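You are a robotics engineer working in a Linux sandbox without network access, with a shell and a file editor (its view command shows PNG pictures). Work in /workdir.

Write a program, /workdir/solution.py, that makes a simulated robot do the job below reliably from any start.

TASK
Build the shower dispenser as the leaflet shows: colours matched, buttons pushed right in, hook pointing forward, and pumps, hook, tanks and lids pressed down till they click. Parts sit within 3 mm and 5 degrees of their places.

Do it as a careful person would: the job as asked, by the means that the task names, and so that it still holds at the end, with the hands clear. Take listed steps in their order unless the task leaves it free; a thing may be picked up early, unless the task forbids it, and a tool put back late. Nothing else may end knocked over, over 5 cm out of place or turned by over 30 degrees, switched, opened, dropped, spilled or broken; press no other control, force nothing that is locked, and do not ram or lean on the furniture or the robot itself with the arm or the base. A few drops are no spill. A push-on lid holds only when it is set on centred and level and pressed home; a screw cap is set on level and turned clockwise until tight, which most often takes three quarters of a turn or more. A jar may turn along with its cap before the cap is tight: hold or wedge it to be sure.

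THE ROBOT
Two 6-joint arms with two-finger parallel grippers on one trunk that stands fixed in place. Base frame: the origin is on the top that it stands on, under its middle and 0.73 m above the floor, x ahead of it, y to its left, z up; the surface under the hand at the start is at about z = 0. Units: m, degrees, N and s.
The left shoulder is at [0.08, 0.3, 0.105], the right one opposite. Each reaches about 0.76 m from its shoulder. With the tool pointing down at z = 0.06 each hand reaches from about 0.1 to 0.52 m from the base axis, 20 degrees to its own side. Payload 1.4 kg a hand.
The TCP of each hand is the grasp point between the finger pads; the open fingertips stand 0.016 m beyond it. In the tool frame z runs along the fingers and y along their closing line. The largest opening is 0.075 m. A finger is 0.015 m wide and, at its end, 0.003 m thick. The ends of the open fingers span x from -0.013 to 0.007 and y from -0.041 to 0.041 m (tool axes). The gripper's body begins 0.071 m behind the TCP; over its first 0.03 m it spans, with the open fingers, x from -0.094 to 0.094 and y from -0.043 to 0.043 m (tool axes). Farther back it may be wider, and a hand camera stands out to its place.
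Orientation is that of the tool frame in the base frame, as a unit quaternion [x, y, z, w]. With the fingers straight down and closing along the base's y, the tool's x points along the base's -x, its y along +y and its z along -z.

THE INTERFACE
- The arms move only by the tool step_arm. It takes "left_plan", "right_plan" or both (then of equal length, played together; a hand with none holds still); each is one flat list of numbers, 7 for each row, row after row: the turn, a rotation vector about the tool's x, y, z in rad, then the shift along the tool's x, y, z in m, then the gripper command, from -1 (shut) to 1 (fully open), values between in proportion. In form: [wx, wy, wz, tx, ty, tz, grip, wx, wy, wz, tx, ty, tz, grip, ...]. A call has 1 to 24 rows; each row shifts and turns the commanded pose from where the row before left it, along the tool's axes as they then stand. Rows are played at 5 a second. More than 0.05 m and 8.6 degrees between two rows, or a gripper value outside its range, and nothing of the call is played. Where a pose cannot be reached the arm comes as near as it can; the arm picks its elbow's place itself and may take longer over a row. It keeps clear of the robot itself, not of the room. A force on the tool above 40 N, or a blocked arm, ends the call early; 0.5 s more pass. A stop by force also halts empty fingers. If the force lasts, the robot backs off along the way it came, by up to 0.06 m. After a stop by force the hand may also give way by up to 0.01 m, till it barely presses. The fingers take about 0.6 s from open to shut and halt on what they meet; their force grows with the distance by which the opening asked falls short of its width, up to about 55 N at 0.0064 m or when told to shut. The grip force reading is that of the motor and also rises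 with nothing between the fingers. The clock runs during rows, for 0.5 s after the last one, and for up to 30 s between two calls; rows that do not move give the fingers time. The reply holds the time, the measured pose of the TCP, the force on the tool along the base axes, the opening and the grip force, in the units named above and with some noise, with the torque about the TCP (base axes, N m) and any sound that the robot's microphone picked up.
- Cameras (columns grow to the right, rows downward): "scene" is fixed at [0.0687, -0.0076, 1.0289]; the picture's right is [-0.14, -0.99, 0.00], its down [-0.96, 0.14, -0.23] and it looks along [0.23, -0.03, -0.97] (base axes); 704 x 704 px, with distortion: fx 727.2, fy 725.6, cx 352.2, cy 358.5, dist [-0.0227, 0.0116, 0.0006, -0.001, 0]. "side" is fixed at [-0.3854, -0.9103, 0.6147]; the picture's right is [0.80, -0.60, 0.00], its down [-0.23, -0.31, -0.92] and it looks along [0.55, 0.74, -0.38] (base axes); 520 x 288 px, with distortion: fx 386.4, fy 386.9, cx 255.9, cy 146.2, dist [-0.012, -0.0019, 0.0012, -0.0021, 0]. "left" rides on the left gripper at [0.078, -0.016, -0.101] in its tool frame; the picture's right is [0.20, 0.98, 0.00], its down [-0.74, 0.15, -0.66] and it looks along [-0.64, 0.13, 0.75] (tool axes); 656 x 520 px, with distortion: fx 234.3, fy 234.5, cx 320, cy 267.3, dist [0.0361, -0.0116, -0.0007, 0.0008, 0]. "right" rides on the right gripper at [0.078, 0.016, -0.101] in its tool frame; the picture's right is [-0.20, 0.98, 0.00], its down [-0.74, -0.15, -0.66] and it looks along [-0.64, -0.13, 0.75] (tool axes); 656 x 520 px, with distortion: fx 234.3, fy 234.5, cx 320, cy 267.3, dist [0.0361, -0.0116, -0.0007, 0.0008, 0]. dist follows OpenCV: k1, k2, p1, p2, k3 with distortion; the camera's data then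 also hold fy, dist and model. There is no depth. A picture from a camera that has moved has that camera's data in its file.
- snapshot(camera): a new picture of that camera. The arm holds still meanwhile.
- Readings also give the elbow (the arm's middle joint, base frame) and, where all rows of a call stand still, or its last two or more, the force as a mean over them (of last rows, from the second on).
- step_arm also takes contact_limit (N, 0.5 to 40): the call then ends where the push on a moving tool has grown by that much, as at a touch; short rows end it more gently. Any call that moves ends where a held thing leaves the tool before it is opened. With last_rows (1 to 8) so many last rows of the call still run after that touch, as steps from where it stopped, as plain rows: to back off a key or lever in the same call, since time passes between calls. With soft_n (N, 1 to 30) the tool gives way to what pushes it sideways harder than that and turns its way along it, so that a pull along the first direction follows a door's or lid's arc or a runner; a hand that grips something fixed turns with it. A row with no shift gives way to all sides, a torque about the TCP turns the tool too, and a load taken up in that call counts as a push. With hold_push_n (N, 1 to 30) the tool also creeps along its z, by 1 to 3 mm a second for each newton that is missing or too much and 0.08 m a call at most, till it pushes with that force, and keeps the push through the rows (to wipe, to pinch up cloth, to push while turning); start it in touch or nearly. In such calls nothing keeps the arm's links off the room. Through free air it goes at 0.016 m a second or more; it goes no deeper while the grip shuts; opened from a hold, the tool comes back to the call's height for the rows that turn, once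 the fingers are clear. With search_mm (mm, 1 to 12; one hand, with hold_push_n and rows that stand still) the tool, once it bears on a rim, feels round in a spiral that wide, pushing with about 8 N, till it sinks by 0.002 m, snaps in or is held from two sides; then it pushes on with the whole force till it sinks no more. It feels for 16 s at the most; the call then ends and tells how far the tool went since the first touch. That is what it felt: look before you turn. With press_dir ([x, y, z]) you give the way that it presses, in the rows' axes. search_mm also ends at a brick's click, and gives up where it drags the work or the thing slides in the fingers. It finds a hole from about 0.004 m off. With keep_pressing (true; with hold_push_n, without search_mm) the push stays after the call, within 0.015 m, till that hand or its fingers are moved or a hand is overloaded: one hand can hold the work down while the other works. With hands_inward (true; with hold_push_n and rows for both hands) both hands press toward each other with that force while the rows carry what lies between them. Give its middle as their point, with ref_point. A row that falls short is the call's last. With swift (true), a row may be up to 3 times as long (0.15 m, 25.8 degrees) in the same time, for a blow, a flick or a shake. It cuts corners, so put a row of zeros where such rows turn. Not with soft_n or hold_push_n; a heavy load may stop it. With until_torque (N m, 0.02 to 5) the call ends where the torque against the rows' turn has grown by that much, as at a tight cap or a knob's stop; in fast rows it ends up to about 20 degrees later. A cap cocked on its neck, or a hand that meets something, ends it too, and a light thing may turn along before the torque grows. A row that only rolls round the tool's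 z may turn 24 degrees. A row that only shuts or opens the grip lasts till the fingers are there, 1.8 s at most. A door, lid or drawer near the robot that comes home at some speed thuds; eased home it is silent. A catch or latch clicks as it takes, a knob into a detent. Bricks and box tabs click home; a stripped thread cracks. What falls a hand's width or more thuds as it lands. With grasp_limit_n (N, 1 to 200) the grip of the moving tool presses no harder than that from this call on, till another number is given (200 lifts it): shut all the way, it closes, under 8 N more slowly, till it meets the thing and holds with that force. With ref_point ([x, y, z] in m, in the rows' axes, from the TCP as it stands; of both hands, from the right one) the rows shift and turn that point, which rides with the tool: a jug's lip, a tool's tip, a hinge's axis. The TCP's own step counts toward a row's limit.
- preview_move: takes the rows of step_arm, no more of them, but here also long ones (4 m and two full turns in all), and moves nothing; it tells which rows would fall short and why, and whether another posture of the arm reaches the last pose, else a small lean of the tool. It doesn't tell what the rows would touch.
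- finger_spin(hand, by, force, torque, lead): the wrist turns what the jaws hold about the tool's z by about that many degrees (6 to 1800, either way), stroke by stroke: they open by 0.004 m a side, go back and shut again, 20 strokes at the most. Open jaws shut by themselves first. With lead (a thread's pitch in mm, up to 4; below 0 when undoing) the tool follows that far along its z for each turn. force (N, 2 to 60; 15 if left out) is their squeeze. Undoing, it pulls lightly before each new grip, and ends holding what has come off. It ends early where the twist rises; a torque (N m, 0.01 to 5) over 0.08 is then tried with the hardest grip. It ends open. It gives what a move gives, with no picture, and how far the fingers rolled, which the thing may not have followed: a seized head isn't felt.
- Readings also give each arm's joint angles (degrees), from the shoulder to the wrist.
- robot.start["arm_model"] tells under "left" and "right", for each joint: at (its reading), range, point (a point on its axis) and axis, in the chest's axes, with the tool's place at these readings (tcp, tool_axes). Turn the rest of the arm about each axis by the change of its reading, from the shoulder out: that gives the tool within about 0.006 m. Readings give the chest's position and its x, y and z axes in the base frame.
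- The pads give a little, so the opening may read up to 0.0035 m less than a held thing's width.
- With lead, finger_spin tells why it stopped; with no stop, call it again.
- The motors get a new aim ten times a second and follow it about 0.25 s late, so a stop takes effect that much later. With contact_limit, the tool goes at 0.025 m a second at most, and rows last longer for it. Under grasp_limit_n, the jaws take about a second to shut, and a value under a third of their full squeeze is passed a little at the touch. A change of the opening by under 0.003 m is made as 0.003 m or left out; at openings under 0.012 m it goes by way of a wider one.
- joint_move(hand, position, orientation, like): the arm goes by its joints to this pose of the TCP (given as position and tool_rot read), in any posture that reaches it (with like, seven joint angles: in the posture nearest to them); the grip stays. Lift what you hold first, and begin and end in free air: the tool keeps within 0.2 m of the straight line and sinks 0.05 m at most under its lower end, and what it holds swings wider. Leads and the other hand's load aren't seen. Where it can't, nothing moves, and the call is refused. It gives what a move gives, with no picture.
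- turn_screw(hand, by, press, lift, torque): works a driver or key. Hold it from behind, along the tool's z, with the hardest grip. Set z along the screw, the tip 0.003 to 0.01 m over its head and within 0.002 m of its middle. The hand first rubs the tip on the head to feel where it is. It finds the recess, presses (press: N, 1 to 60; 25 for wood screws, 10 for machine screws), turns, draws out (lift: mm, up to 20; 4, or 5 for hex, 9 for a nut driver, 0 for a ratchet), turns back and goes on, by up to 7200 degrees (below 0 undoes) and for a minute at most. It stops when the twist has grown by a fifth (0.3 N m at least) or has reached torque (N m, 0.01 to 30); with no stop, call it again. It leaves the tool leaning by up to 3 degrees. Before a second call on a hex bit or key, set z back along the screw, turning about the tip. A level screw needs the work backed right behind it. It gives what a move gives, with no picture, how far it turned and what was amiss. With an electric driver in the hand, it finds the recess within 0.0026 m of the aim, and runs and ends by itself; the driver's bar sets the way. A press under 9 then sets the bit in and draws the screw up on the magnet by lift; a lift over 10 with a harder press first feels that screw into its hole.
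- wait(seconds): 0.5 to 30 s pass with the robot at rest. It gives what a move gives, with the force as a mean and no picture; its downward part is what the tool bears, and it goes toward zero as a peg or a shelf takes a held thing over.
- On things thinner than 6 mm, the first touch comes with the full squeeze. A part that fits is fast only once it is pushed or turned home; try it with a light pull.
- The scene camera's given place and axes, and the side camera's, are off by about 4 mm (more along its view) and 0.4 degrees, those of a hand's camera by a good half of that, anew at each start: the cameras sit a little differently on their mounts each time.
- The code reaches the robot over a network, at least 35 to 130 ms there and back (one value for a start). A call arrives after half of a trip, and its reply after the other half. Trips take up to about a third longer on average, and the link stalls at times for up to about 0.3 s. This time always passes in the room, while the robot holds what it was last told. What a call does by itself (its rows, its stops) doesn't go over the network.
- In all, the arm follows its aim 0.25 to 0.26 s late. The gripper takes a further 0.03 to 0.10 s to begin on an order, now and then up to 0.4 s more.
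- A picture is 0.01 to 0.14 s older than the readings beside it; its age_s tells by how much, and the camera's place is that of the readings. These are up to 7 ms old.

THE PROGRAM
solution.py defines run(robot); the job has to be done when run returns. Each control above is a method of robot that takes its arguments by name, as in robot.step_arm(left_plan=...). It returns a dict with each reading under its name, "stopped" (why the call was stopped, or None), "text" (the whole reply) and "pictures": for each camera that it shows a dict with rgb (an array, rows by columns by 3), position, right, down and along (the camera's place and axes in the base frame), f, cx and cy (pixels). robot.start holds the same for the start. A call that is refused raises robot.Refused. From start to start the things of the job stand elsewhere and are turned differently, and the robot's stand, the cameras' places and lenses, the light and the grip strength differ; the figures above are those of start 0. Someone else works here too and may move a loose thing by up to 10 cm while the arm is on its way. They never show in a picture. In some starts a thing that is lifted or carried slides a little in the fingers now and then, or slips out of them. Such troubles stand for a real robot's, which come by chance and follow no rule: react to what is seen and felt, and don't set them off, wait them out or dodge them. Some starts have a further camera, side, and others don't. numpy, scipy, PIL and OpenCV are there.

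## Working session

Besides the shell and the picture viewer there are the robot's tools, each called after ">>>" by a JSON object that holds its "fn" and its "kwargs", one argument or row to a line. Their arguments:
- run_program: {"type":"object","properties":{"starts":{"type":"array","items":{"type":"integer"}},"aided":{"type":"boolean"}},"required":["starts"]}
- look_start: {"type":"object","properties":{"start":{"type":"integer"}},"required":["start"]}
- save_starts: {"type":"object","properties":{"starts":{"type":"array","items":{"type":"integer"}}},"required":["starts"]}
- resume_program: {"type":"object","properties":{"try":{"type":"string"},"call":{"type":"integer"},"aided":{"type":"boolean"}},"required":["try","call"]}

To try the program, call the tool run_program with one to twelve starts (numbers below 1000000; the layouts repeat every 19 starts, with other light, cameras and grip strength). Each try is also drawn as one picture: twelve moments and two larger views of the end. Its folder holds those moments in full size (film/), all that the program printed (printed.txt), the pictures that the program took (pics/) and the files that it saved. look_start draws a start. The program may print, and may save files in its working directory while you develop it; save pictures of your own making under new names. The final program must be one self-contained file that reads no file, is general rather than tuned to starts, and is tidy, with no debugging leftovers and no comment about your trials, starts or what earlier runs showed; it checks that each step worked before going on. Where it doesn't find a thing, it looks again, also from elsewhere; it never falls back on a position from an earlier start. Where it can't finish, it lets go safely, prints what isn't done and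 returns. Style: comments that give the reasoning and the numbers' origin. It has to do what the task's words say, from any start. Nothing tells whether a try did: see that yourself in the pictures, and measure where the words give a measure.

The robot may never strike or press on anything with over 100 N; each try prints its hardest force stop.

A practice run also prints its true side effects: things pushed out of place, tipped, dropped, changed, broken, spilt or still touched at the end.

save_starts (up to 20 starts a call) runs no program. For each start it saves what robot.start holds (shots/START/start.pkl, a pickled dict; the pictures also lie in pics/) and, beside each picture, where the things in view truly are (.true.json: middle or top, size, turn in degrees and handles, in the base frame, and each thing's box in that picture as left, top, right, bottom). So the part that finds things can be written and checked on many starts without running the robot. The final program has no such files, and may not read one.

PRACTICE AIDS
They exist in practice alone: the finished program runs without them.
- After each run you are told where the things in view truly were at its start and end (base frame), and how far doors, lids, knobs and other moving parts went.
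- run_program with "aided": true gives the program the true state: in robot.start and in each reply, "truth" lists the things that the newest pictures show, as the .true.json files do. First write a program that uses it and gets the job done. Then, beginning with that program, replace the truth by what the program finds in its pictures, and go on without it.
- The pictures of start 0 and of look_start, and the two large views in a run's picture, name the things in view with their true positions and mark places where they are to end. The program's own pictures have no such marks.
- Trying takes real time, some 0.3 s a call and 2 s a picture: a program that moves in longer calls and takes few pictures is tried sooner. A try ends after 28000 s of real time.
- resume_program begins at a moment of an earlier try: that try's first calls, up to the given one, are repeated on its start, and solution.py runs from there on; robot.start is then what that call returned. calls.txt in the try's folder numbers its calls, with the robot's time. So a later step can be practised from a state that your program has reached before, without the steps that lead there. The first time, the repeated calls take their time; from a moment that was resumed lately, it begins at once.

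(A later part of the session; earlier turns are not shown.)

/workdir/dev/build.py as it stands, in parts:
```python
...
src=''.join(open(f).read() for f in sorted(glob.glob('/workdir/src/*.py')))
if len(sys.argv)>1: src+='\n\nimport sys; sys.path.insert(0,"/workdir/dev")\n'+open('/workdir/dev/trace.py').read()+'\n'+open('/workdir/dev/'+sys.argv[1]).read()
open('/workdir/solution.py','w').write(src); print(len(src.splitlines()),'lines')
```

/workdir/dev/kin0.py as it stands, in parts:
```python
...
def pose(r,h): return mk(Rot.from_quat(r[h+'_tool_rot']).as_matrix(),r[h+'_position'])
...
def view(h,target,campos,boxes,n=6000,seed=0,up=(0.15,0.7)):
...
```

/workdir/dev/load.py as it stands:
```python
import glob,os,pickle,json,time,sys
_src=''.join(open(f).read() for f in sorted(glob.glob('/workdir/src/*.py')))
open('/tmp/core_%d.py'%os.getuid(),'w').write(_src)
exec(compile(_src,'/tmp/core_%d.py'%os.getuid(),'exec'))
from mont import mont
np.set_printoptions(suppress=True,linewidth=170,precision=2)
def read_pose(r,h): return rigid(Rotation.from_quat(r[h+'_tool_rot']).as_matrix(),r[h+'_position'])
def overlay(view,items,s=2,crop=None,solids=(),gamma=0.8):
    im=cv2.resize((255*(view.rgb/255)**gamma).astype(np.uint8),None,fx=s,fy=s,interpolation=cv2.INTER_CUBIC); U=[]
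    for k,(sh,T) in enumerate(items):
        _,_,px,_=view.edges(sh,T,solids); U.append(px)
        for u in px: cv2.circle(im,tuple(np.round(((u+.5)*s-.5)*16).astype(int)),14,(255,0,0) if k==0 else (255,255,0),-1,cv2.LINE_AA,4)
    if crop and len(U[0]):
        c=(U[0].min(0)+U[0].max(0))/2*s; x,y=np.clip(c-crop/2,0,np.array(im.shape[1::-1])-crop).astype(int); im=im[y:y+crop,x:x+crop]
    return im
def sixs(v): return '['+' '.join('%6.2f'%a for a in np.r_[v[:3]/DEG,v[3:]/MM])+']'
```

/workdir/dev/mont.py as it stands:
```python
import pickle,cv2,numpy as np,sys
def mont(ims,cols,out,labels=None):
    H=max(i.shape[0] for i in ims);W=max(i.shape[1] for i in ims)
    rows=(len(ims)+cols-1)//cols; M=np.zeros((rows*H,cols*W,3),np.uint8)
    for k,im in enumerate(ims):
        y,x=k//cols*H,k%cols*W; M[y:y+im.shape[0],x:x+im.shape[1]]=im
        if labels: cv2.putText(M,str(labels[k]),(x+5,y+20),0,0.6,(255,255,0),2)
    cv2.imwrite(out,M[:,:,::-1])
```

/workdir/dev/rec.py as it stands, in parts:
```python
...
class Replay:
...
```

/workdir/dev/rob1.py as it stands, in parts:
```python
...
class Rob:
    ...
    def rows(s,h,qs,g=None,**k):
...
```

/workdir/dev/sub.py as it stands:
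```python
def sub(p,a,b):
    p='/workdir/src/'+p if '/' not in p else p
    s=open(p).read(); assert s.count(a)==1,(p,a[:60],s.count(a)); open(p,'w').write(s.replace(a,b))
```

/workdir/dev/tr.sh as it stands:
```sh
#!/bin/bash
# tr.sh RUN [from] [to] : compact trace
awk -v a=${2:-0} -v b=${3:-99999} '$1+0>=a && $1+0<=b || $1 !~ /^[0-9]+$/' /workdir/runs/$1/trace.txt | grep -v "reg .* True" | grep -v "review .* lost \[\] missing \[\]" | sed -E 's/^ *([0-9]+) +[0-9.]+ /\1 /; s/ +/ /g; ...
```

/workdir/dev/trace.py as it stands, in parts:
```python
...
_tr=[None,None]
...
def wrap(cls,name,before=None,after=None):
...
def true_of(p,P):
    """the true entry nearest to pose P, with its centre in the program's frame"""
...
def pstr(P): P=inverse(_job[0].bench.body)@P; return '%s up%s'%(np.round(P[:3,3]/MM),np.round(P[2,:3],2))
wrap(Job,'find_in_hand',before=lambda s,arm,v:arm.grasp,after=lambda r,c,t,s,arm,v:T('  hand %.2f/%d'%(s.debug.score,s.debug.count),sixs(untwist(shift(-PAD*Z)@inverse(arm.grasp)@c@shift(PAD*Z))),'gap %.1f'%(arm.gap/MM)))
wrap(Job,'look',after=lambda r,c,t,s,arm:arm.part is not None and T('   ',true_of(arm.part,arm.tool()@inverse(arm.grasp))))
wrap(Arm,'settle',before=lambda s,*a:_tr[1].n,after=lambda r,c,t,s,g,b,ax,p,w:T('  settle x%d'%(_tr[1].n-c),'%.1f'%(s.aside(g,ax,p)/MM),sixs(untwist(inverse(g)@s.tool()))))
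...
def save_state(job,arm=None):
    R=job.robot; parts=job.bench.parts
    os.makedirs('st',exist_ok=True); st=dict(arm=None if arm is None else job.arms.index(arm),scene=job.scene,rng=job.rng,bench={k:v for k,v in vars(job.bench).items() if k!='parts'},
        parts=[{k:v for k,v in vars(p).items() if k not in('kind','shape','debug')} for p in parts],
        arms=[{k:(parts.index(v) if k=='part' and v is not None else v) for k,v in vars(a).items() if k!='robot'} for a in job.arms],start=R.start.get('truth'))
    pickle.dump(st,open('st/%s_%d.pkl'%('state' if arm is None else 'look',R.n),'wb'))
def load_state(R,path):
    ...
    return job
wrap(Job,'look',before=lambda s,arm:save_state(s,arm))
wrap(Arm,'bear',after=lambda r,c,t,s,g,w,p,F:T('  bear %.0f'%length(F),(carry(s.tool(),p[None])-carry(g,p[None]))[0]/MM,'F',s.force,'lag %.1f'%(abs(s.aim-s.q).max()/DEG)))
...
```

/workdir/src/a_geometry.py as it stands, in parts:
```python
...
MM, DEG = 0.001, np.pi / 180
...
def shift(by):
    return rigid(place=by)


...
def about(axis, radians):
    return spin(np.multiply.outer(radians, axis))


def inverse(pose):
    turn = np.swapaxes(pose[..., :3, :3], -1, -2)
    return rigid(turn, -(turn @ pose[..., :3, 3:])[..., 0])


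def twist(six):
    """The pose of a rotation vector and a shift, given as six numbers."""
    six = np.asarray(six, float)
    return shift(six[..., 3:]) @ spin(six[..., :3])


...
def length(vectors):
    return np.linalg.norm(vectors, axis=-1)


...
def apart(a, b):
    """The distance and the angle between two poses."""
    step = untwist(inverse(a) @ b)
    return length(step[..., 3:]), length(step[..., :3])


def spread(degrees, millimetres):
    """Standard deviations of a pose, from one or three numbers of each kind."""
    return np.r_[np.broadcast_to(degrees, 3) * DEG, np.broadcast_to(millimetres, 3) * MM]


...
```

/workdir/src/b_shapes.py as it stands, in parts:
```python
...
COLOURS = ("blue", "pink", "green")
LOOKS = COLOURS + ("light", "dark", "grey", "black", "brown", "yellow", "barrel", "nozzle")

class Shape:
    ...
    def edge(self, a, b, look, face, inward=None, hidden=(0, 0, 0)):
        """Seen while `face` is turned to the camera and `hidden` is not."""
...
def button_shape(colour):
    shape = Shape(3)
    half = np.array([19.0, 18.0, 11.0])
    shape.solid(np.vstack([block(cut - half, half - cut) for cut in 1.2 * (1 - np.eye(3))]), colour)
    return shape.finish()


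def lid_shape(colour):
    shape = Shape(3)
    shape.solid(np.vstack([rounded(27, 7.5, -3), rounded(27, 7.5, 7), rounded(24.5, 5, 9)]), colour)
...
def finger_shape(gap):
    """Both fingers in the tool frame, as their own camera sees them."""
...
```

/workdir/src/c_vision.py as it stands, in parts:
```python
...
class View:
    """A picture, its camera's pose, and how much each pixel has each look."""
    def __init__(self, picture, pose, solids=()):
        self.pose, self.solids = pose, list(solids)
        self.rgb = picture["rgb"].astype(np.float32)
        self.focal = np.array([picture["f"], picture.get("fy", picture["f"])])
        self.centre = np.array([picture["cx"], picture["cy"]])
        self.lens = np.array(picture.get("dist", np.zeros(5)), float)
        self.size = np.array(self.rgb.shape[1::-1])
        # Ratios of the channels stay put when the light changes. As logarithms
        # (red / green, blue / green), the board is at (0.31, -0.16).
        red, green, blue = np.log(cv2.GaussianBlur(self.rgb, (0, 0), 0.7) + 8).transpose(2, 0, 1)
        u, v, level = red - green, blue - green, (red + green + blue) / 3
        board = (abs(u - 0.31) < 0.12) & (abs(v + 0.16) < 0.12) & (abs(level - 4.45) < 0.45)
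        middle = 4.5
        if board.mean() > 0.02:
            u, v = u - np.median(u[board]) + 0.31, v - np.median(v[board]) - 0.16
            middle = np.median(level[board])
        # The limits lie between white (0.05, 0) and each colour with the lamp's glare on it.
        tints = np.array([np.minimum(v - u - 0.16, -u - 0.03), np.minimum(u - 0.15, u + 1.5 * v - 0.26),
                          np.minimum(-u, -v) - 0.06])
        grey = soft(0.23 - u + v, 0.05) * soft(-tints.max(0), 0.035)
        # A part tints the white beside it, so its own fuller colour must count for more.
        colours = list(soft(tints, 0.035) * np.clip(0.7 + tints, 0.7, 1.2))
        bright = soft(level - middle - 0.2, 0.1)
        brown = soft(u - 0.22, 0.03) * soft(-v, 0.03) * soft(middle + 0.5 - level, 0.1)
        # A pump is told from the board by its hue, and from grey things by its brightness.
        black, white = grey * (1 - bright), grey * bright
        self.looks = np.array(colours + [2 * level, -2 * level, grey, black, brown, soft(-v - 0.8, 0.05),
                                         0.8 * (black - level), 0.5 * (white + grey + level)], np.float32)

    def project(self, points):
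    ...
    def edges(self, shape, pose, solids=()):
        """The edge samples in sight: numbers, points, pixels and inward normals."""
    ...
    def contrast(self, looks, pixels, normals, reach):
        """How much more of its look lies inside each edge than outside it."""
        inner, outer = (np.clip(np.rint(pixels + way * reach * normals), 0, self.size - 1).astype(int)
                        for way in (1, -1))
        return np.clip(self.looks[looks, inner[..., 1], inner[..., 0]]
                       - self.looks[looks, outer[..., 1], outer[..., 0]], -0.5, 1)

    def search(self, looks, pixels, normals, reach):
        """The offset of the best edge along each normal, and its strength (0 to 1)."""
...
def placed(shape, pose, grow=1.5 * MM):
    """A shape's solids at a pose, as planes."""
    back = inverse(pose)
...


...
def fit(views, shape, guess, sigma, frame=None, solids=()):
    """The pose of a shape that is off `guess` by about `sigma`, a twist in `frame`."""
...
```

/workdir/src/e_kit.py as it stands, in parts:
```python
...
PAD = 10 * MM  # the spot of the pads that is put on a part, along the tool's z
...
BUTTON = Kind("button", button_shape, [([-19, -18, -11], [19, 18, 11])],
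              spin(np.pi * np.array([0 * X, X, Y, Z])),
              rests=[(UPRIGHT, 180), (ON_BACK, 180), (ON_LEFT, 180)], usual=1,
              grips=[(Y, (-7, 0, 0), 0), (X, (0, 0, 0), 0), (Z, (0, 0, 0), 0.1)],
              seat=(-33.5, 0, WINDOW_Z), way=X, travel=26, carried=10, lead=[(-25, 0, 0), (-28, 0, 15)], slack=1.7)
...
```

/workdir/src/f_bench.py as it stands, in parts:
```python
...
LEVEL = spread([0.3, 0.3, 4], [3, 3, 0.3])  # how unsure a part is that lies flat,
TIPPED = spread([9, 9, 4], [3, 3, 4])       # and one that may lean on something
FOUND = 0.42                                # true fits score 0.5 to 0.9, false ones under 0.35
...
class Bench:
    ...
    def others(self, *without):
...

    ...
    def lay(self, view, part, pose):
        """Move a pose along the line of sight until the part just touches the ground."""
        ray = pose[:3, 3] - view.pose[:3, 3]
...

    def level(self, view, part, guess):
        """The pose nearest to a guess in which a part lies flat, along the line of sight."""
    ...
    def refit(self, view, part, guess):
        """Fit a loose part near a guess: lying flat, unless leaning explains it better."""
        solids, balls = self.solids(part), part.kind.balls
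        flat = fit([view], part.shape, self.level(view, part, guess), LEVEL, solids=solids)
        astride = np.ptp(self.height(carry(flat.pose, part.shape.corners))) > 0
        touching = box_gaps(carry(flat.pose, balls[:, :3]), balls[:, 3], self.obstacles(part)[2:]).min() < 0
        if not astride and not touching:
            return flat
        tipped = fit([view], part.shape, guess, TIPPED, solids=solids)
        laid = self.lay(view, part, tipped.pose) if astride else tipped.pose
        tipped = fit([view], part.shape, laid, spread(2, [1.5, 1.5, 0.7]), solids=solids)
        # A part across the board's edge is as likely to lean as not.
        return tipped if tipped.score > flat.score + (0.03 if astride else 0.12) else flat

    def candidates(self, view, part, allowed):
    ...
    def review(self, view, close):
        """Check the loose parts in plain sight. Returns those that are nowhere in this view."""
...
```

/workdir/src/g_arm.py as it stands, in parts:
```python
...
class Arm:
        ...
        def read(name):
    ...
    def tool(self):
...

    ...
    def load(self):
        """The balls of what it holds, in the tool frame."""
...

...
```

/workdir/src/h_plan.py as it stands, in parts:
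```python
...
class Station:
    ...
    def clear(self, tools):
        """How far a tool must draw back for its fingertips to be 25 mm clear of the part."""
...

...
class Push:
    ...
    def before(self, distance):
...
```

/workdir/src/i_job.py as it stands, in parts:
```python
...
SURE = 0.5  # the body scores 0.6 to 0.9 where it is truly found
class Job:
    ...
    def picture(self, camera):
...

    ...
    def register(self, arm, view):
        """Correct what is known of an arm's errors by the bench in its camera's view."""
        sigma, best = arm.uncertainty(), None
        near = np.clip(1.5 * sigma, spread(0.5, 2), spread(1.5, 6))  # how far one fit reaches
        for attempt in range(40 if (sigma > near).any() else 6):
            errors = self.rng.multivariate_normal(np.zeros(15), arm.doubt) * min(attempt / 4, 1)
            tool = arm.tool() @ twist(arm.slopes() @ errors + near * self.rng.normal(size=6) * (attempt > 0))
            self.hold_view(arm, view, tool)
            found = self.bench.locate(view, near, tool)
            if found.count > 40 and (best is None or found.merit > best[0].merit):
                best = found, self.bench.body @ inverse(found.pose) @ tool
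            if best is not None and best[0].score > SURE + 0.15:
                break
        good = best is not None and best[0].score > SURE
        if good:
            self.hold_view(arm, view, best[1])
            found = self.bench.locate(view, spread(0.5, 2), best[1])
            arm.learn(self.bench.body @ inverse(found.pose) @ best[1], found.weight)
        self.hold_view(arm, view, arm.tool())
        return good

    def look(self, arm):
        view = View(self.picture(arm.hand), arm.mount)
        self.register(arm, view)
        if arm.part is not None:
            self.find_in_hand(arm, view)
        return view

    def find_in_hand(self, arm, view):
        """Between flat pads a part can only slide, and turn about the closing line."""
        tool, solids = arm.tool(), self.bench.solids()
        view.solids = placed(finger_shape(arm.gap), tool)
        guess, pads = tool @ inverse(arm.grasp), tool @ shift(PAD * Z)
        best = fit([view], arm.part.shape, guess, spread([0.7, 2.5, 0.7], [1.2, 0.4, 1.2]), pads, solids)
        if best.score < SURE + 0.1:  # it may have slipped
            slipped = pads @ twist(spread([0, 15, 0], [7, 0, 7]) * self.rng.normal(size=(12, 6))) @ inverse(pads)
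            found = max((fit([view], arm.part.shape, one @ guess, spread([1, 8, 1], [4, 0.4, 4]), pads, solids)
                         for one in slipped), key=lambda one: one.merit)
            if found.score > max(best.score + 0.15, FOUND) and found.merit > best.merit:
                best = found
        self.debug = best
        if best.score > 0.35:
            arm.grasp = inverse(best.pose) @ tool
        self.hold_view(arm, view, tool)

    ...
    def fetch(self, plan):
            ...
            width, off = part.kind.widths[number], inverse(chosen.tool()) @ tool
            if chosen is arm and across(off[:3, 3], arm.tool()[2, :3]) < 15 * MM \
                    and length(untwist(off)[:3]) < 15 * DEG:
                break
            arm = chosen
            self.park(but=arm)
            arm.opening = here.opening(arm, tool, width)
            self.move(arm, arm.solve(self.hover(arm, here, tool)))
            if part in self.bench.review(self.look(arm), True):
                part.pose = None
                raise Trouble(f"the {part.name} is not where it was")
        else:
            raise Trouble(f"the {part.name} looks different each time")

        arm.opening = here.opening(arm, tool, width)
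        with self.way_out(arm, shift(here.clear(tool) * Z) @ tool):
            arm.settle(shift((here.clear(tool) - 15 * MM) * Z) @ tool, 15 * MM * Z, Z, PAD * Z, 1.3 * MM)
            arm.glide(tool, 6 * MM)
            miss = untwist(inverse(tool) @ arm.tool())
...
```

View /workdir/v/a.png

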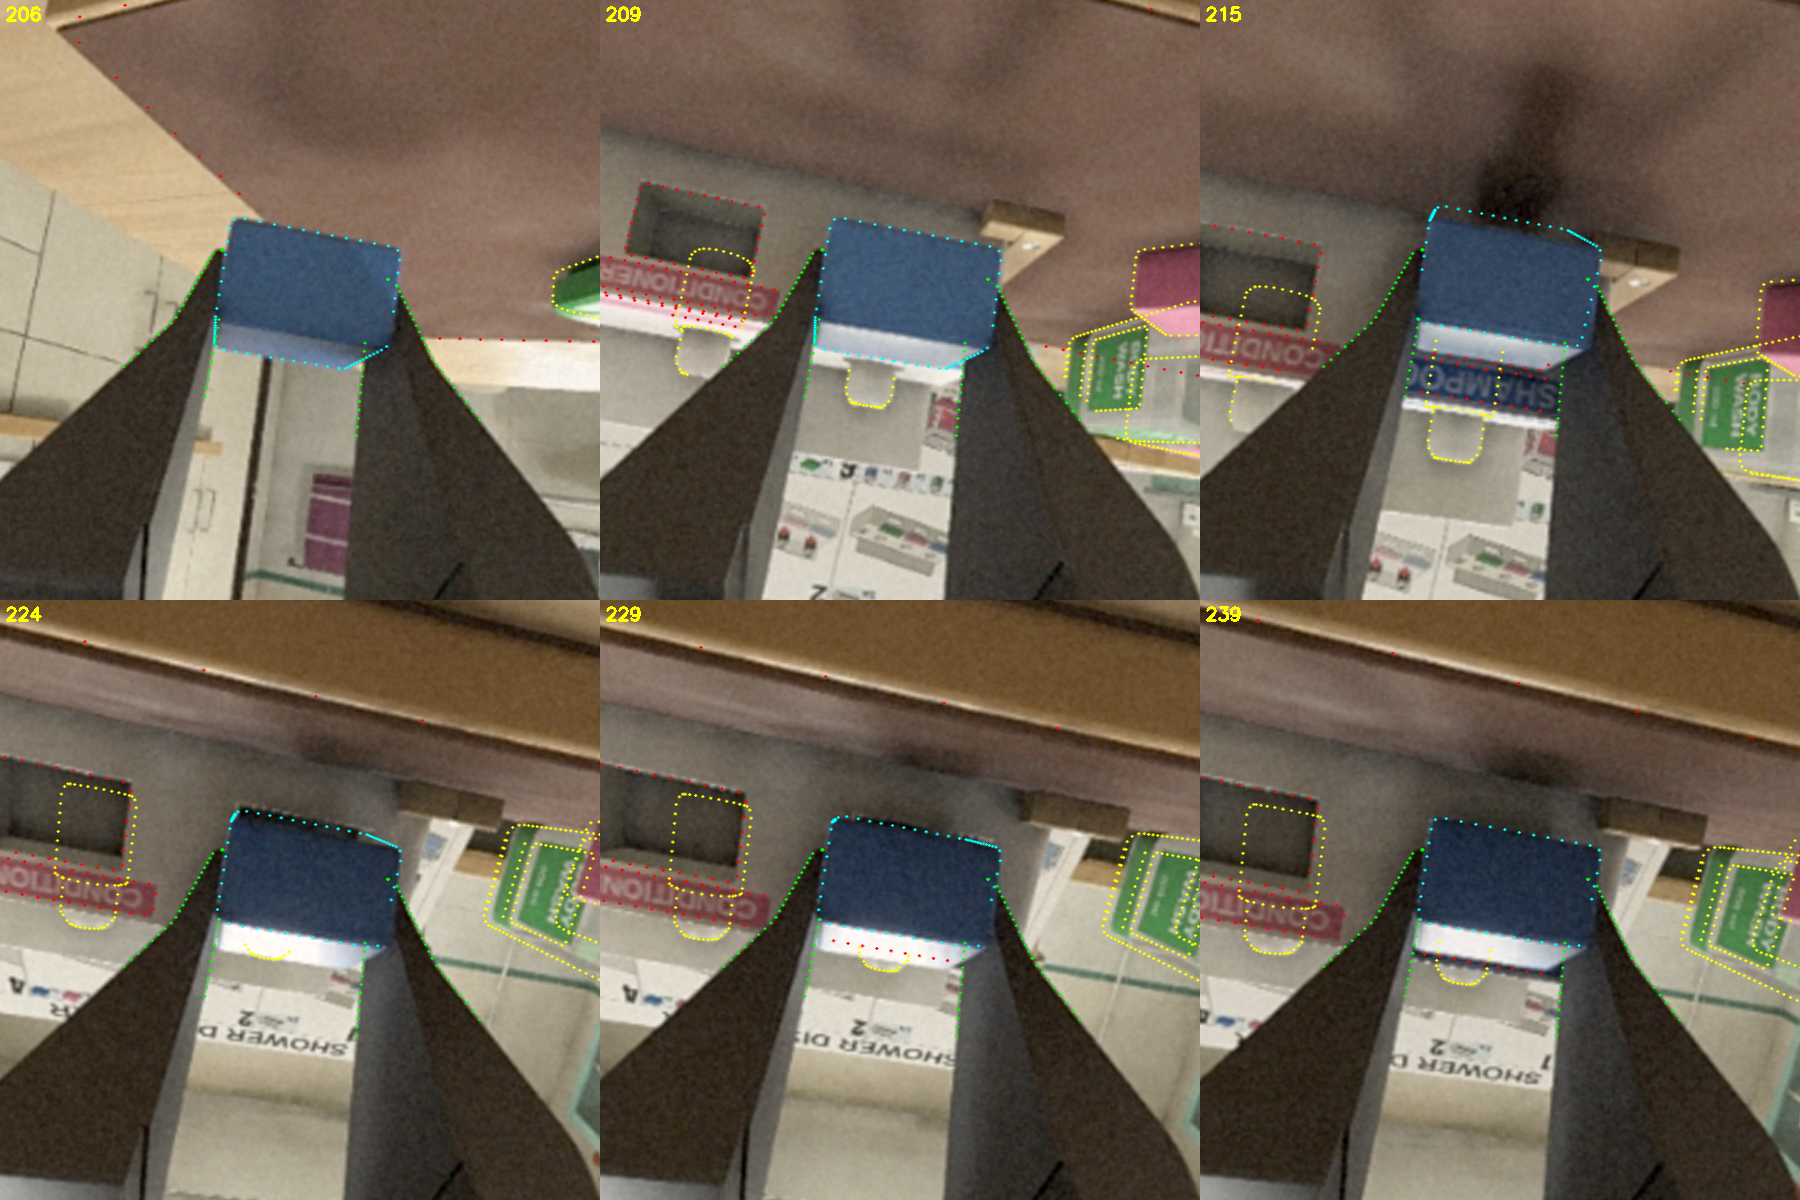

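```bash
cd /workdir/dev && python3 - <<'EOF'
from sub import sub
sub('b_shapes.py','''"yellow", "barrel", "nozzle")''','''"yellow", "barrel", "nozzle", "crease")''')
sub('b_shapes.py','''for cut in 1.2 * (1 - np.eye(3))]), colour)
''','''for cut in 1.2 * (1 - np.eye(3))]), colour)
    for a, b in itertools.combinations([X, Y, Z, -X, -Y, -Z], 2):
        if a @ b == 0:
            middle, along = (a + b) * (half - 0.55), np.cross(a, b) * (half - 3)
            shape.edge(middle - along, middle + along, "crease", a, b - a, -b)
''')
sub('c_vision.py','''0.5 * (white + grey + level)], np.float32)
''','''0.5 * (white + grey + level), 2 * level],
                              np.float32)
        # How much a step in brightness, either way, counts for an edge of each look.
        self.blind = 1.0 * (np.array(LOOKS) == "crease")
''')
sub('c_vision.py','''        return np.clip(self.looks[looks, inner[..., 1], inner[..., 0]]
                       - self.looks[looks, outer[..., 1], outer[..., 0]], -0.5, 1)
''','''        step = self.looks[looks, inner[..., 1], inner[..., 0]] - self.looks[looks, outer[..., 1], outer[..., 0]]
        if self.blind[looks].any():
            plain = self.looks[-1, inner[..., 1], inner[..., 0]] - self.looks[-1, outer[..., 1], outer[..., 0]]
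            step = np.where(self.blind[looks], np.maximum(step, self.blind[looks] * np.minimum(abs(plain), 1)), step)
        return np.clip(step, -0.5, 1)
''')
sub('i_job.py','''        view.solids = placed(finger_shape(arm.gap), tool)
        guess,''','''        view.solids = placed(finger_shape(arm.gap), tool)
        view.blind = np.maximum(view.blind, 0.6)  # glare may wash a face's colour out
        guess,''')
sub('i_job.py','''            if found.score > max(best.score + 0.15, FOUND) and found.merit > best.merit:''','''            if found.score > max(best.score + 0.2, SURE) and found.merit > 1.5 * best.merit:''')
EOF
cat > t34.py <<'EOF'
"""in-hand looks, chained per holding episode: score and error against the truth"""
from looks import *
import load,re
for d in sys.argv[1:]:
    R=rec.Replay(d); out=[]; load.T=lambda *a:out.append(' '.join(map(str,a))); rows=[]; prev=None; load.save_state=lambda *a:None
    for n in sorted(int(f[5:-4])+1 for f in os.listdir(d+'/st') if f.startswith('look')):
        R.n=n-1; _tr[:]=[None,R]; st=pickle.load(open(f'{d}/st/look_{n-1}.pkl','rb')); a=st['arms'][st['arm']]
        if a['part'] is None: prev=None; continue
        if prev is not None and len(rows[-1])>12: continue
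        job=load_state(R,f'{d}/st/look_{n-1}.pkl'); arm=job.looker
        if prev is None: rows.append([arm.part.name])
        else:
            tw=arm.part.kind.twins@prev; arm.grasp=tw[apart(tw,arm.grasp)[1].argmin()]
        g=arm.grasp; out.clear(); job.look(arm); prev=arm.grasp
        e=np.array(re.search(r'est-true \[(.*)\]',out[-1])[1].split(),float); tu=apart(g,prev)[1]/DEG
        tilt=float(re.search(r'tilt (\S+)',out[-1])[1]); et=np.arccos((arm.tool()@inverse(arm.grasp))[2,2])/DEG; de=abs(min(et,180-et)-min(tilt,180-tilt))
        rows[-1].append('%d:%.2f%s%s%s'%(n,job.debug.score,'(%.0fmm)'%length(e) if length(e)>2.5 else '','(%.0f°)'%de if de>2.5 else '','J%.0f'%tu if tu>3 else ''))
    for r in rows: print(d[-2:],' '.join(r))
EOF
(python3 t34.py ../runs/014_start19 ../runs/014_start21 &  python3 t34.py ../runs/014_start22; wait)
```

```text
Traceback (most recent call last):
  File "/workdir/dev/t34.py", line 7, in <module>
    R.n=n-1; _tr[:]=[None,R]; st=pickle.load(open(f'{d}/st/look_{n-1}.pkl','rb')); a=st['arms'][st['arm']]
             ^^^
NameError: name '_tr' is not defined. Did you mean: 'str'?
Traceback (most recent call last):
  File "/workdir/dev/t34.py", line 7, in <module>
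    R.n=n-1; _tr[:]=[None,R]; st=pickle.load(open(f'{d}/st/look_{n-1}.pkl','rb')); a=st['arms'][st['arm']]
             ^^^
NameError: name '_tr' is not defined. Did you mean: 'str'?
```

```bash
cd /workdir/dev && sed -i 's/^import load,re/import load,re; from load import _tr/' t34.py && (python3 t34.py ../runs/014_start19 ../runs/014_start21 &  python3 t34.py ../runs/014_start22; wait)
```

```text
22 pump 45:0.61 48:0.73
22 pump 63:0.84 66:0.84 69:0.71 74:0.77
22 pump 99:0.72 102:0.71
22 pump 117:0.80 120:0.85 123:0.76 126:0.77(3mm)
22 pump 152:0.81(6mm) 154:0.71(3mm)
22 pump 168:0.75 171:0.77 173:0.69 176:0.71
22 blue button 206:0.80(3mm) 209:0.75 215:0.79 224:0.74 229:0.74 234:0.69 239:0.80 244:0.81 249:0.81 255:0.77 260:0.80 264:0.72
22 blue button 330:0.61 333:0.85 336:0.65 341:0.61 347:0.73 352:0.58 356:0.61 358:0.58 363:0.56 367:0.60 369:0.69 374:0.64
22 pink button 456:0.81 458:0.94
22 pink button 469:0.76 471:0.86 473:0.84 475:0.89 479:0.92 483:0.84 485:0.84 490:0.80 494:0.83 499:0.80 502:0.80 504:0.82
22 pink button 607:0.80 610:0.82(3mm)(3°)J4 616:0.58 621:0.76(3mm) 626:0.61J3 631:0.62 636:0.68 641:0.63 647:0.64 650:0.66 655:0.63 661:0.79(3mm)(5°)J6
22 pink button 732:0.73 735:0.76(3mm)J5 740:0.69(3mm)(5°) 745:0.70(3mm)(3°) 749:0.84 754:0.54 756:0.65 761:0.91 766:0.71(4mm)(7°)J6 776:0.73(4mm)(4°) 779:0.83(3mm)(11°)J20
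22 blue button 795:0.77 797:0.69J3 799:0.76 804:0.78 813:0.79 818:0.78 823:0.72(9mm) 828:0.71 832:0.75 837:0.70(9mm) 843:0.73 847:0.65
22 blue button 985:0.77 988:0.80 993:0.54 999:0.69 1007:0.75 1012:0.51 1022:0.48 1027:0.82 1030:0.52 1035:0.77 1043:0.78 1047:0.62(6mm)(11°)J12
19 pump 46:0.84(3mm) 49:0.75 52:0.75 55:0.73
19 pump 81:0.84 84:0.80
19 pump 100:0.83 103:0.84 106:0.75 111:0.81
19 pump 134:0.86 137:0.85
19 pump 149:0.84 152:0.83 156:0.73 161:0.76
19 pink button 187:0.79 189:0.80 191:0.88 196:0.70(3°)J4 199:0.78(3mm)(6°)J4
19 blue button 220:0.84(5mm) 222:0.87(7mm)J5
19 blue button 253:0.89(3mm) 256:0.73(3mm) 263:0.78 267:0.80 272:0.74 278:0.81 283:0.90 289:0.87 292:0.82 297:0.76 302:0.80 307:0.76
19 blue button 408:0.81 410:0.82 415:0.86 418:0.87
19 green button 436:0.84(8mm)J3 438:0.75
19 green button 452:0.92 456:0.74(4mm) 460:0.86 464:0.81 467:0.83 470:0.72
21 pump 49:0.60(12mm)(6°)J9 52:0.58(6mm)(6°) 54:0.69(3mm)J5
21 pump 65:0.86 68:0.87 74:0.78 77:0.78(3mm)
21 pump 105:0.85 108:0.70 114:0.68 118:0.67
21 pump 146:0.86(3mm) 149:0.74 151:0.70 154:0.70
21 green button 192:0.92 194:0.80
21 green button 205:0.80 208:0.74 213:0.78 218:0.75 224:0.77 231:0.68 234:0.81 239:0.79 247:0.77 250:0.79 255:0.75(4mm)(3°)J5 260:0.74J4
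21 green button 384:0.67 387:0.85 390:0.66 395:0.80 399:0.84 402:0.64 407:0.77 414:0.69 424:0.90 427:0.77
21 blue button 445:0.70(11mm)J26 448:0.82(7mm)(51°)
21 blue button 466:0.81 468:0.63J3 475:0.79 480:0.74 484:0.79 489:0.77 494:0.89 501:0.85 507:0.79 509:0.69 514:0.86 518:0.86
21 blue button 632:0.78 635:0.85 642:0.71 645:0.70(4°) 650:0.74(4°) 662:0.85 663:0.84 666:0.89
21 blue button 679:0.79 682:0.88 686:0.67 688:0.82 690:0.89
```

```bash
cd /workdir/dev;  python3 looks.py ../runs/014_start21 49 52 445 448 z | grep -v reg; cp ../v/a.png ../v/b.png; ./tr.sh 014_start21 37 49 | grep "^[0-9]" | grep -v review | tail -12; ./tr.sh 014_start21 433 448 | grep "^[0-9]" | grep -v review| tail -12
```

```text
  49    0.0   hand 0.60/69 [-0.40  8.55 -0.73  0.19 -0.32 -0.91] gap 22.7
  49    0.0     true [ 106. -362.   60.] tilt 75 yaw -138.0, est-true [  0.1 -10.6  -5.4]
  52    0.0   hand 0.58/71 [-0.10 -0.35 -0.12  1.73  0.07 -2.37] gap 22.7
  52    0.0     true [-108.   37.   66.] tilt 84 yaw -48.0, est-true [ 5.3  2.2 -1.7]
 445    0.0   hand 0.70/60 [-0.35 -26.43  0.76  1.49 -0.42  3.43] gap 35.3
 445    0.0     true [ -44. -363.   59.] tilt 25 yaw 0.0, est-true [ -4.   -2.2 -10.1]
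 448    0.0   hand 0.82/60 [ 0.22 -1.42  0.01  0.73 -0.24 -0.70] gap 35.3
 448    0.0     true [-102.  -52.   72.] tilt 52 yaw -120.0, est-true [ 1.5 -0.7 -7.2]
42 reg right False 0.68/21 x6 [-0.00 0.00 0.00 0.00 0.01 -0.01]
42 pick pump [105 -364 16] up[-0.96 0.09 0.25] cost 2.2 right lean 27 w24 true [108 -363 17] tilt 75 yaw -142.0, est-true [-3.4 -0.8 -0.7]
44 reg right False 0.65/17 x6 [-0.00 0.00 0.00 -0.00 0.00 -0.00]
44 pick pump [108 -374 12] up[-1 -0 0] cost 3.0 right lean 20 w24 true [108 -363 17] tilt 75 yaw -142.0, est-true [0.5 -10.7 -5]
45 settle x1 0.8 [0.19 -0.07 0.00 1.13 -0.36 1.00]
46 glide [0.95 0.2 1.01] F [-0.5 -0.2 1]
47 fingers 0.0 -> 22.7 54.8
48 glide [-1.78 0.61 -1.94] F [0.7 -0.3 -1.6]
49 reg right False 0.58/19 x6 [-0.00 0.00 0.00 -0.00 0.00 -0.00]
49 hand 0.59/69 [-0.39 8.57 -0.71 0.17 -0.33 -0.89] gap 22.7
49 true [106 -362 60] tilt 75 yaw -138.0, est-true [0.1 -10.6 -5.4]
49 place stage [-100 40 24] up[-1 0 0] lean 29
440 reg right False 0.68/28 x6 [-0.00 -0.00 0.00 -0.00 0.00 -0.00]
440 pick blue button [-49 -367 11] up[0 -0 1] cost 2.7 right lean 0 w38 true [-45 -362 17] tilt 26 yaw 1.0, est-true [-4.1 -4.5 -6]
441 settle x1 1.1 [0.56 0.17 -0.16 -0.49 -0.86 0.71]
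442 glide [-1.29 0.22 -1.04] F [-0.2 0 3]
443 fingers 0.0 -> 35.3 54.7
444 glide [1.5 -0.37 -1.68] F [0.1 0.5 -2.9]
445 reg right False 0.74/32 x6 [-0.00 -0.00 0.00 -0.00 0.00 -0.00]
445 hand 0.81/49 [-0.45 -26.86 0.50 1.78 -0.34 2.97] gap 35.3
445 true [-44 -363 59] tilt 25 yaw 0.0, est-true [-3.9 -1.9 -9.6]
445 place stage [-100 -50 23] up[0 0 1] lean 27
448 hand 0.80/49 [0.08 0.38 0.22 0.07 -0.32 -0.00] gap 35.3
448 true [-102 -52 72] tilt 52 yaw -120.0, est-true [1.3 -0.5 -8]
```

View /workdir/v/b.png

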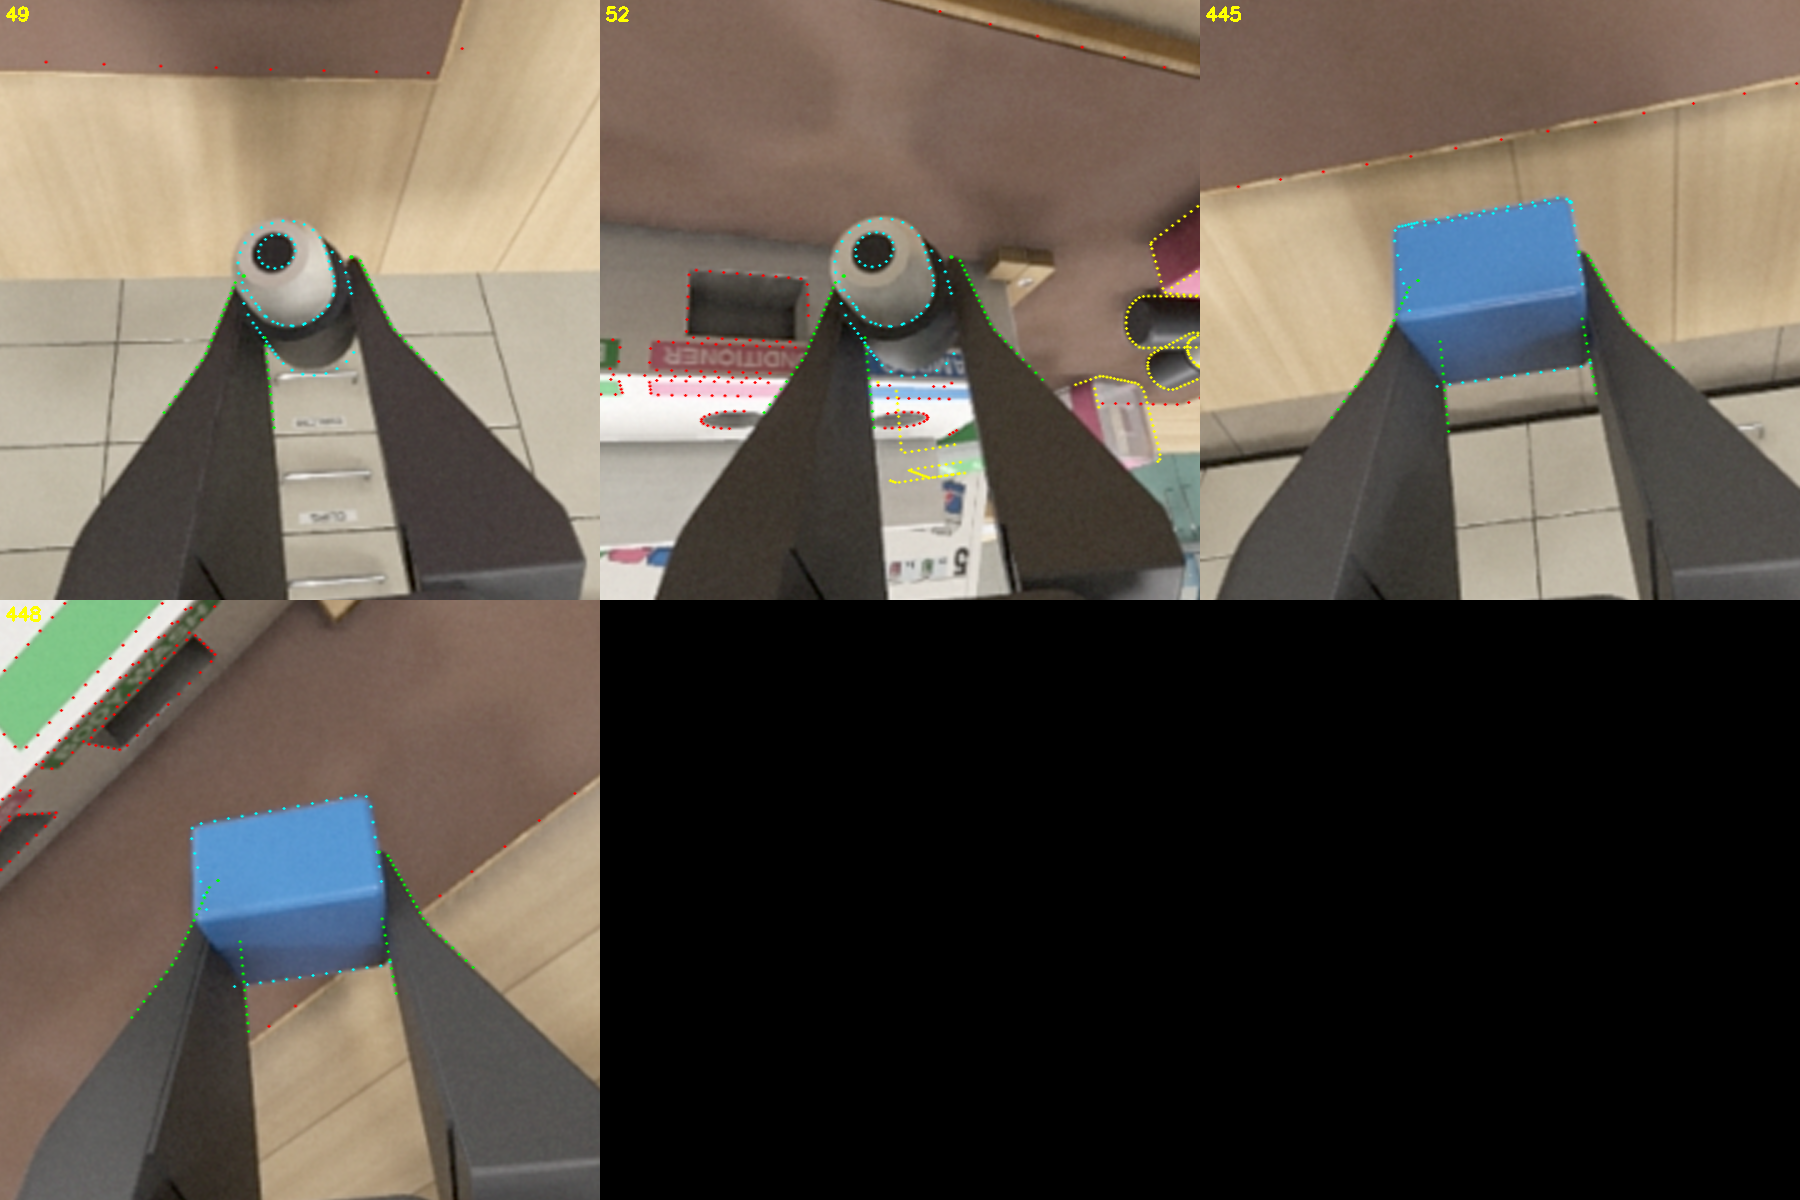

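```bash
cd /workdir/dev && python3 - <<'EOF'
from sub import sub
sub('b_shapes.py','''"crease", a, b - a, -b)''','''"crease", a - b / 4, b - a, a / 4 - b)''')
sub('i_job.py','''            if found.count > 40 and (best''','''            if found.count > (40 if lost else 12) and (best''')
sub('i_job.py','''        for attempt in range(40 if (sigma > near).any() else 6):''','''        lost = (sigma > near).any()
        for attempt in range(40 if lost else 6):''')
sub('i_job.py','''    def look(self, arm):
        view = View(self.picture(arm.hand), arm.mount)
        self.register(arm, view)
        if arm.part is not None:
            self.find_in_hand(arm, view)
        return view

    def find_in_hand(self, arm, view):''','''    def look(self, arm, fresh=False):
        view = View(self.picture(arm.hand), arm.mount)
        self.register(arm, view)
        if arm.part is not None:
            self.find_in_hand(arm, view, fresh)
        return view

    def find_in_hand(self, arm, view, fresh):''')
sub('i_job.py','''        if best.score < SURE + 0.1:  # it may have slipped
            slipped = pads @ twist(spread([0, 15, 0], [7, 0, 7]) * self.rng.normal(size=(12, 6))) @ inverse(pads)
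            found = max((fit([view], arm.part.shape, one @ guess, spread([1, 8, 1], [4, 0.4, 4]), pads, solids)
                         for one in slipped), key=lambda one: one.merit)
            if found.score > max(best.score + 0.2, SURE) and found.merit > 1.5 * best.merit:
                best = found
''','''        if fresh or best.score < SURE + 0.1:  # it may have been taken askew, or have slipped
            slides = spread(0, [4, 0, 4]) * self.rng.normal(size=(19, 6))
            slipped = pads @ about(Y, np.arange(-45, 46, 5) * DEG) @ twist(slides) @ inverse(pads)
            found = max((fit([view], arm.part.shape, one @ guess, spread([1, 4, 1], [5, 0.4, 5]), pads, solids)
                         for one in slipped), key=lambda one: one.merit)
            lead = 0.08 if fresh else 0.15
            if found.score > max(best.score + lead, SURE) and found.merit > (1 + lead) * best.merit:
                best = found
''')
sub('i_job.py','''        self.look(arm)
        return arm
''','''        self.look(arm, fresh=True)
        return arm
''')
sub('f_bench.py','''        tipped = fit([view], part.shape, guess, TIPPED, solids=solids)
        laid = self.lay(view, part, tipped.pose) if astride else tipped.pose
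        tipped = fit([view], part.shape, laid, spread(2, [1.5, 1.5, 0.7]), solids=solids)
        # A part across the board's edge is as likely to lean as not.
        return tipped if tipped.score > flat.score + (0.03 if astride else 0.12) else flat
''','''        tipped = fit([view], part.shape, guess, TIPPED, solids=solids)
        laid = self.lay(view, part, tipped.pose)
        tipped = fit([view], part.shape, laid, spread(2, [1.5, 1.5, 0.7]), solids=solids)
        # A part across the board's edge is as likely to lean as not.
        return tipped if tipped.score > flat.score + (-0.03 if leant else 0.03 if astride else 0.12) else flat
''')
sub('f_bench.py','''        flat = fit([view], part.shape, self.level(view, part, guess), LEVEL, solids=solids)
''','''        level = self.level(view, part, guess)
        flat, leant = fit([view], part.shape, level, LEVEL, solids=solids), apart(level, guess)[1] > 6 * DEG
''')
sub('f_bench.py','''        if not astride and not touching:''','''        if not (leant or astride or touching):''')
sub('/workdir/dev/trace.py',"wrap(Job,'find_in_hand',before=lambda s,arm,v:arm.grasp,after=lambda r,c,t,s,arm,v:","wrap(Job,'find_in_hand',before=lambda s,arm,v,f:arm.grasp,after=lambda r,c,t,s,arm,v,f:")
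sub('/workdir/dev/trace.py',"wrap(Job,'look',after=lambda r,c,t,s,arm:","wrap(Job,'look',after=lambda r,c,t,s,arm,*a,**k:")
sub('/workdir/dev/trace.py',"wrap(Job,'look',before=lambda s,arm:save_state(s,arm))","wrap(Job,'look',before=lambda s,arm,*a,**k:save_state(s,arm))")
sub('/workdir/dev/t34.py',"job.look(arm);","job.look(arm,prev is None);")
sub('/workdir/dev/t34.py',"len(rows[-1])>12","len(rows[-1])>3")
EOF
cat > t35.py <<'EOF'
"""empty-hand looks: error of reviewed parts against the truth"""
from looks import *
import load,re; from load import _tr
for d in sys.argv[1:]:
    R=rec.Replay(d); out=[]; load.T=lambda *a:out.append(' '.join(map(str,a))); load.save_state=lambda *a:None; E=[]
    tr=open(d+'/trace.txt').read()
    for n in [int(m) for m in re.findall(r'^ *(\d+) +\S+ +review True',tr,re.M)]:
        R.n=n-1; _tr[:]=[None,R]; job=load_state(R,f'{d}/st/look_{n-1}.pkl'); arm=job.looker; out.clear()
        v=job.look(arm); reg=out[0].split()[2:4]; before={p:p.pose for p in job.bench.parts}; lost=job.bench.review(v,True); o=[]
        for p in job.bench.others():
            if p.pose is before[p] or p.seat is not None: continue
            t=true_of(p,p.pose)
            if t is None: continue
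            e=np.array(re.search(r'est-true \[(.*)\]',t)[1].split(),float); tilt=float(re.search(r'tilt (\S+)',t)[1]); et=np.arccos(p.pose[2,2].clip(-1,1))/DEG; de=abs(min(et,180-et)-min(tilt,180-tilt))
            yaw=float(re.search(r'yaw (\S+),',t)[1]); wrong=p.kind is BUTTON and abs((np.arctan2(p.pose[1,0],p.pose[0,0])/DEG-yaw)%180-90)>20
            near=length(p.pose[:2,3]-arm.tool()[:2,3])<0.04; E.append(length(e))
            if length(e)>(3.5 if near else 6) or de>5 or wrong: o.append('%s%s %s %.0f/%.0f%s'%('*'*int(near),p.name,e,et,tilt,' YAW'*int(wrong)))
        if o or lost or reg[0]!='True': print(d[-2:],n,*reg,'; '.join(o),['%s %.2f'%(p.name,p.debug if np.isscalar(p.debug) else -1) for p in lost] or '')
    print(len(E),np.percentile(E,[50,90]))
EOF
(python3 t34.py ../runs/014_start19 ../runs/014_start21 ../runs/014_start22 | grep "(\|J" > /tmp/o1 &  python3 t35.py ../runs/014_start19 ../runs/014_start21 ../runs/014_start22; wait; cat /tmp/o1)
```

```text
19 228 True 0.77/10 *blue button [-7.5  1.5 -0.1] 0/0 YAW ['blue tank -1.00', 'pink lid -1.00']
19 232 False 0.80/11 *blue button [-5.  -0.7 -0.2] 0/0 YAW ['pink lid -1.00']
19 236 True 0.68/12 *blue button [-7.   1.5 -0.2] 0/0 YAW ['pink lid -1.00']
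19 244 False 0.73/12 *blue button [-3.4 -0.6 -0.1] 0/0 YAW ['pink lid -1.00']
19 248 True 0.83/11 pink lid [-5.7 -3.2  0.6] 2/0 
19 430 True 0.78/29 *green button [ 4.   0.6 -0.2] 0/0 
47 [1.06 4.39]
21 100 True 0.77/85  ['pink tank -1.00', 'green tank -1.00']
21 200 True 0.63/166  ['pink tank -1.00', 'green tank -1.00']
21 378 True 0.90/113 *green button [ 0.5 -0.6 -0.1] 90/90 YAW 
21 440 True 0.70/29 *blue button [-1.2 -4.7 -6. ] 0/26 YAW 
21 674 True 0.78/48 green button [ 0.1 -0.3 -0.1] 90/90 YAW 
44 [0.95 2.4 ]
22 324 True 0.73/415 *blue button [ 0.1 -0.1 -0.1] 90/90 YAW 
22 601 True 0.75/399 *pink button [-0.  -0.4 -0. ] 90/90 YAW 
22 726 True 0.76/369 *pink button [ 0.5  0.  -0.1] 90/90 YAW 
22 979 True 0.74/44 *blue button [ 0.9 -0.5 -0.1] 90/90 YAW 
31 [1.02 1.85]
19 pink button 187:0.87(8mm)(21°)J21 189:0.66(8mm)(18°) 191:0.87(8mm)
19 blue button 220:0.84(3mm)(3°) 222:0.87(6mm)J5
19 blue button 253:0.86 256:0.70J3 263:0.73
19 green button 436:0.80(6mm) 438:0.67(3mm)
19 green button 452:0.91 456:0.74(4mm) 460:0.82
21 pump 49:0.76J15 52:0.77 54:0.76
21 green button 384:0.93(7mm)(12°)J12 387:0.91(6mm)(6°)J3 390:0.66(5mm)(8°)
21 blue button 445:0.86(9mm)J26 448:0.83(8mm)(51°)
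21 blue button 466:0.91(7mm)(19°)J19 468:0.83(8mm)(17°) 475:0.75(7mm)(20°)
21 blue button 632:0.93 635:0.97 642:0.74(3°)J5
21 blue button 679:0.94(5mm)(8°)J8 682:0.88(4mm)(6°) 686:0.68(3mm)(8°)
22 pump 152:0.81 154:0.71(3mm)
22 blue button 206:0.90(3mm) 209:0.69 215:0.75
22 blue button 330:0.87(7mm)(10°)J10 333:0.90(5mm)(10°) 336:0.72(5mm)(11°)
22 pink button 607:0.89 610:0.71(3mm) 616:0.62
22 pink button 732:0.75 735:0.79(3mm)J5 740:0.66(3mm)(6°)
22 blue button 795:0.84 797:0.63(3°)J4 799:0.70
22 blue button 985:0.94(5mm)(8°)J9 988:0.71(4mm)(9°) 993:0.66(7mm)(17°)J28
```

```bash
cd /workdir/dev && cat > t36.py <<'EOF'
from looks import *
import load,re; from load import _tr
ims=[]; load.T=lambda *a:None; load.save_state=lambda *a:None
for a in sys.argv[1:]:
    s,n,*ang=a.split('/'); n=int(n); d='../runs/014_start'+s; R=rec.Replay(d); R.n=n-1; _tr[:]=[None,R]; job=load_state(R,f'{d}/st/look_{n-1}.pkl'); arm=job.looker
    g=arm.grasp; v=job.look(arm,True); tool=arm.tool(); v.solids=placed(finger_shape(arm.gap),tool); pads=tool@shift(PAD*Z); sh=arm.part.shape
    G=tool@inverse(g)
    if ang: G=max((fit([v],sh,pads@about(Y,float(ang[0])*DEG)@shift(np.array([x,0,z])*MM)@inverse(pads)@G,spread([1,2,1],[5,.4,5]),pads) for x in(-6,0,6) for z in (-6,0,6)),key=lambda f:f.merit).pose
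    for f in (fit([v],sh,G,spread([0.7,2.5,0.7],[1.2,0.4,1.2]),pads),job.debug):
        k=5; c=v.project(f.pose[None,:3,3])[0]; x0,y0=np.rint(c-[45,50]).astype(int)
        im=cv2.resize((255*(v.rgb[y0:y0+100,x0:x0+90]/255)**0.7).astype(np.uint8),None,fx=k,fy=k,interpolation=cv2.INTER_CUBIC)
        idx,pts,px,nr=v.edges(sh,f.pose); off,st=v.search(sh.look[idx],px,nr,2.5); h=st*np.exp(-0.5*(off/1.0)**2)
        for u,q,l in zip(px,h,sh.look[idx]): cv2.circle(im,tuple(np.round(((u-[x0,y0]+.5)*k-.5)*16).astype(int)),40 if LOOKS[l]=='crease' else 24,(int(255*(1-q)),int(255*q),0),-1,cv2.LINE_AA,4)
        cv2.putText(im,'%s %.2f/%d'%(a,f.score,f.count),(5,490),0,0.7,(255,255,0),2); ims.append(im)
mont(ims,4,'../v/a.png')
EOF
python3 t36.py 19/187 21/384 21/445/26 21/466 22/330 22/985
```

```text
(no output)
```

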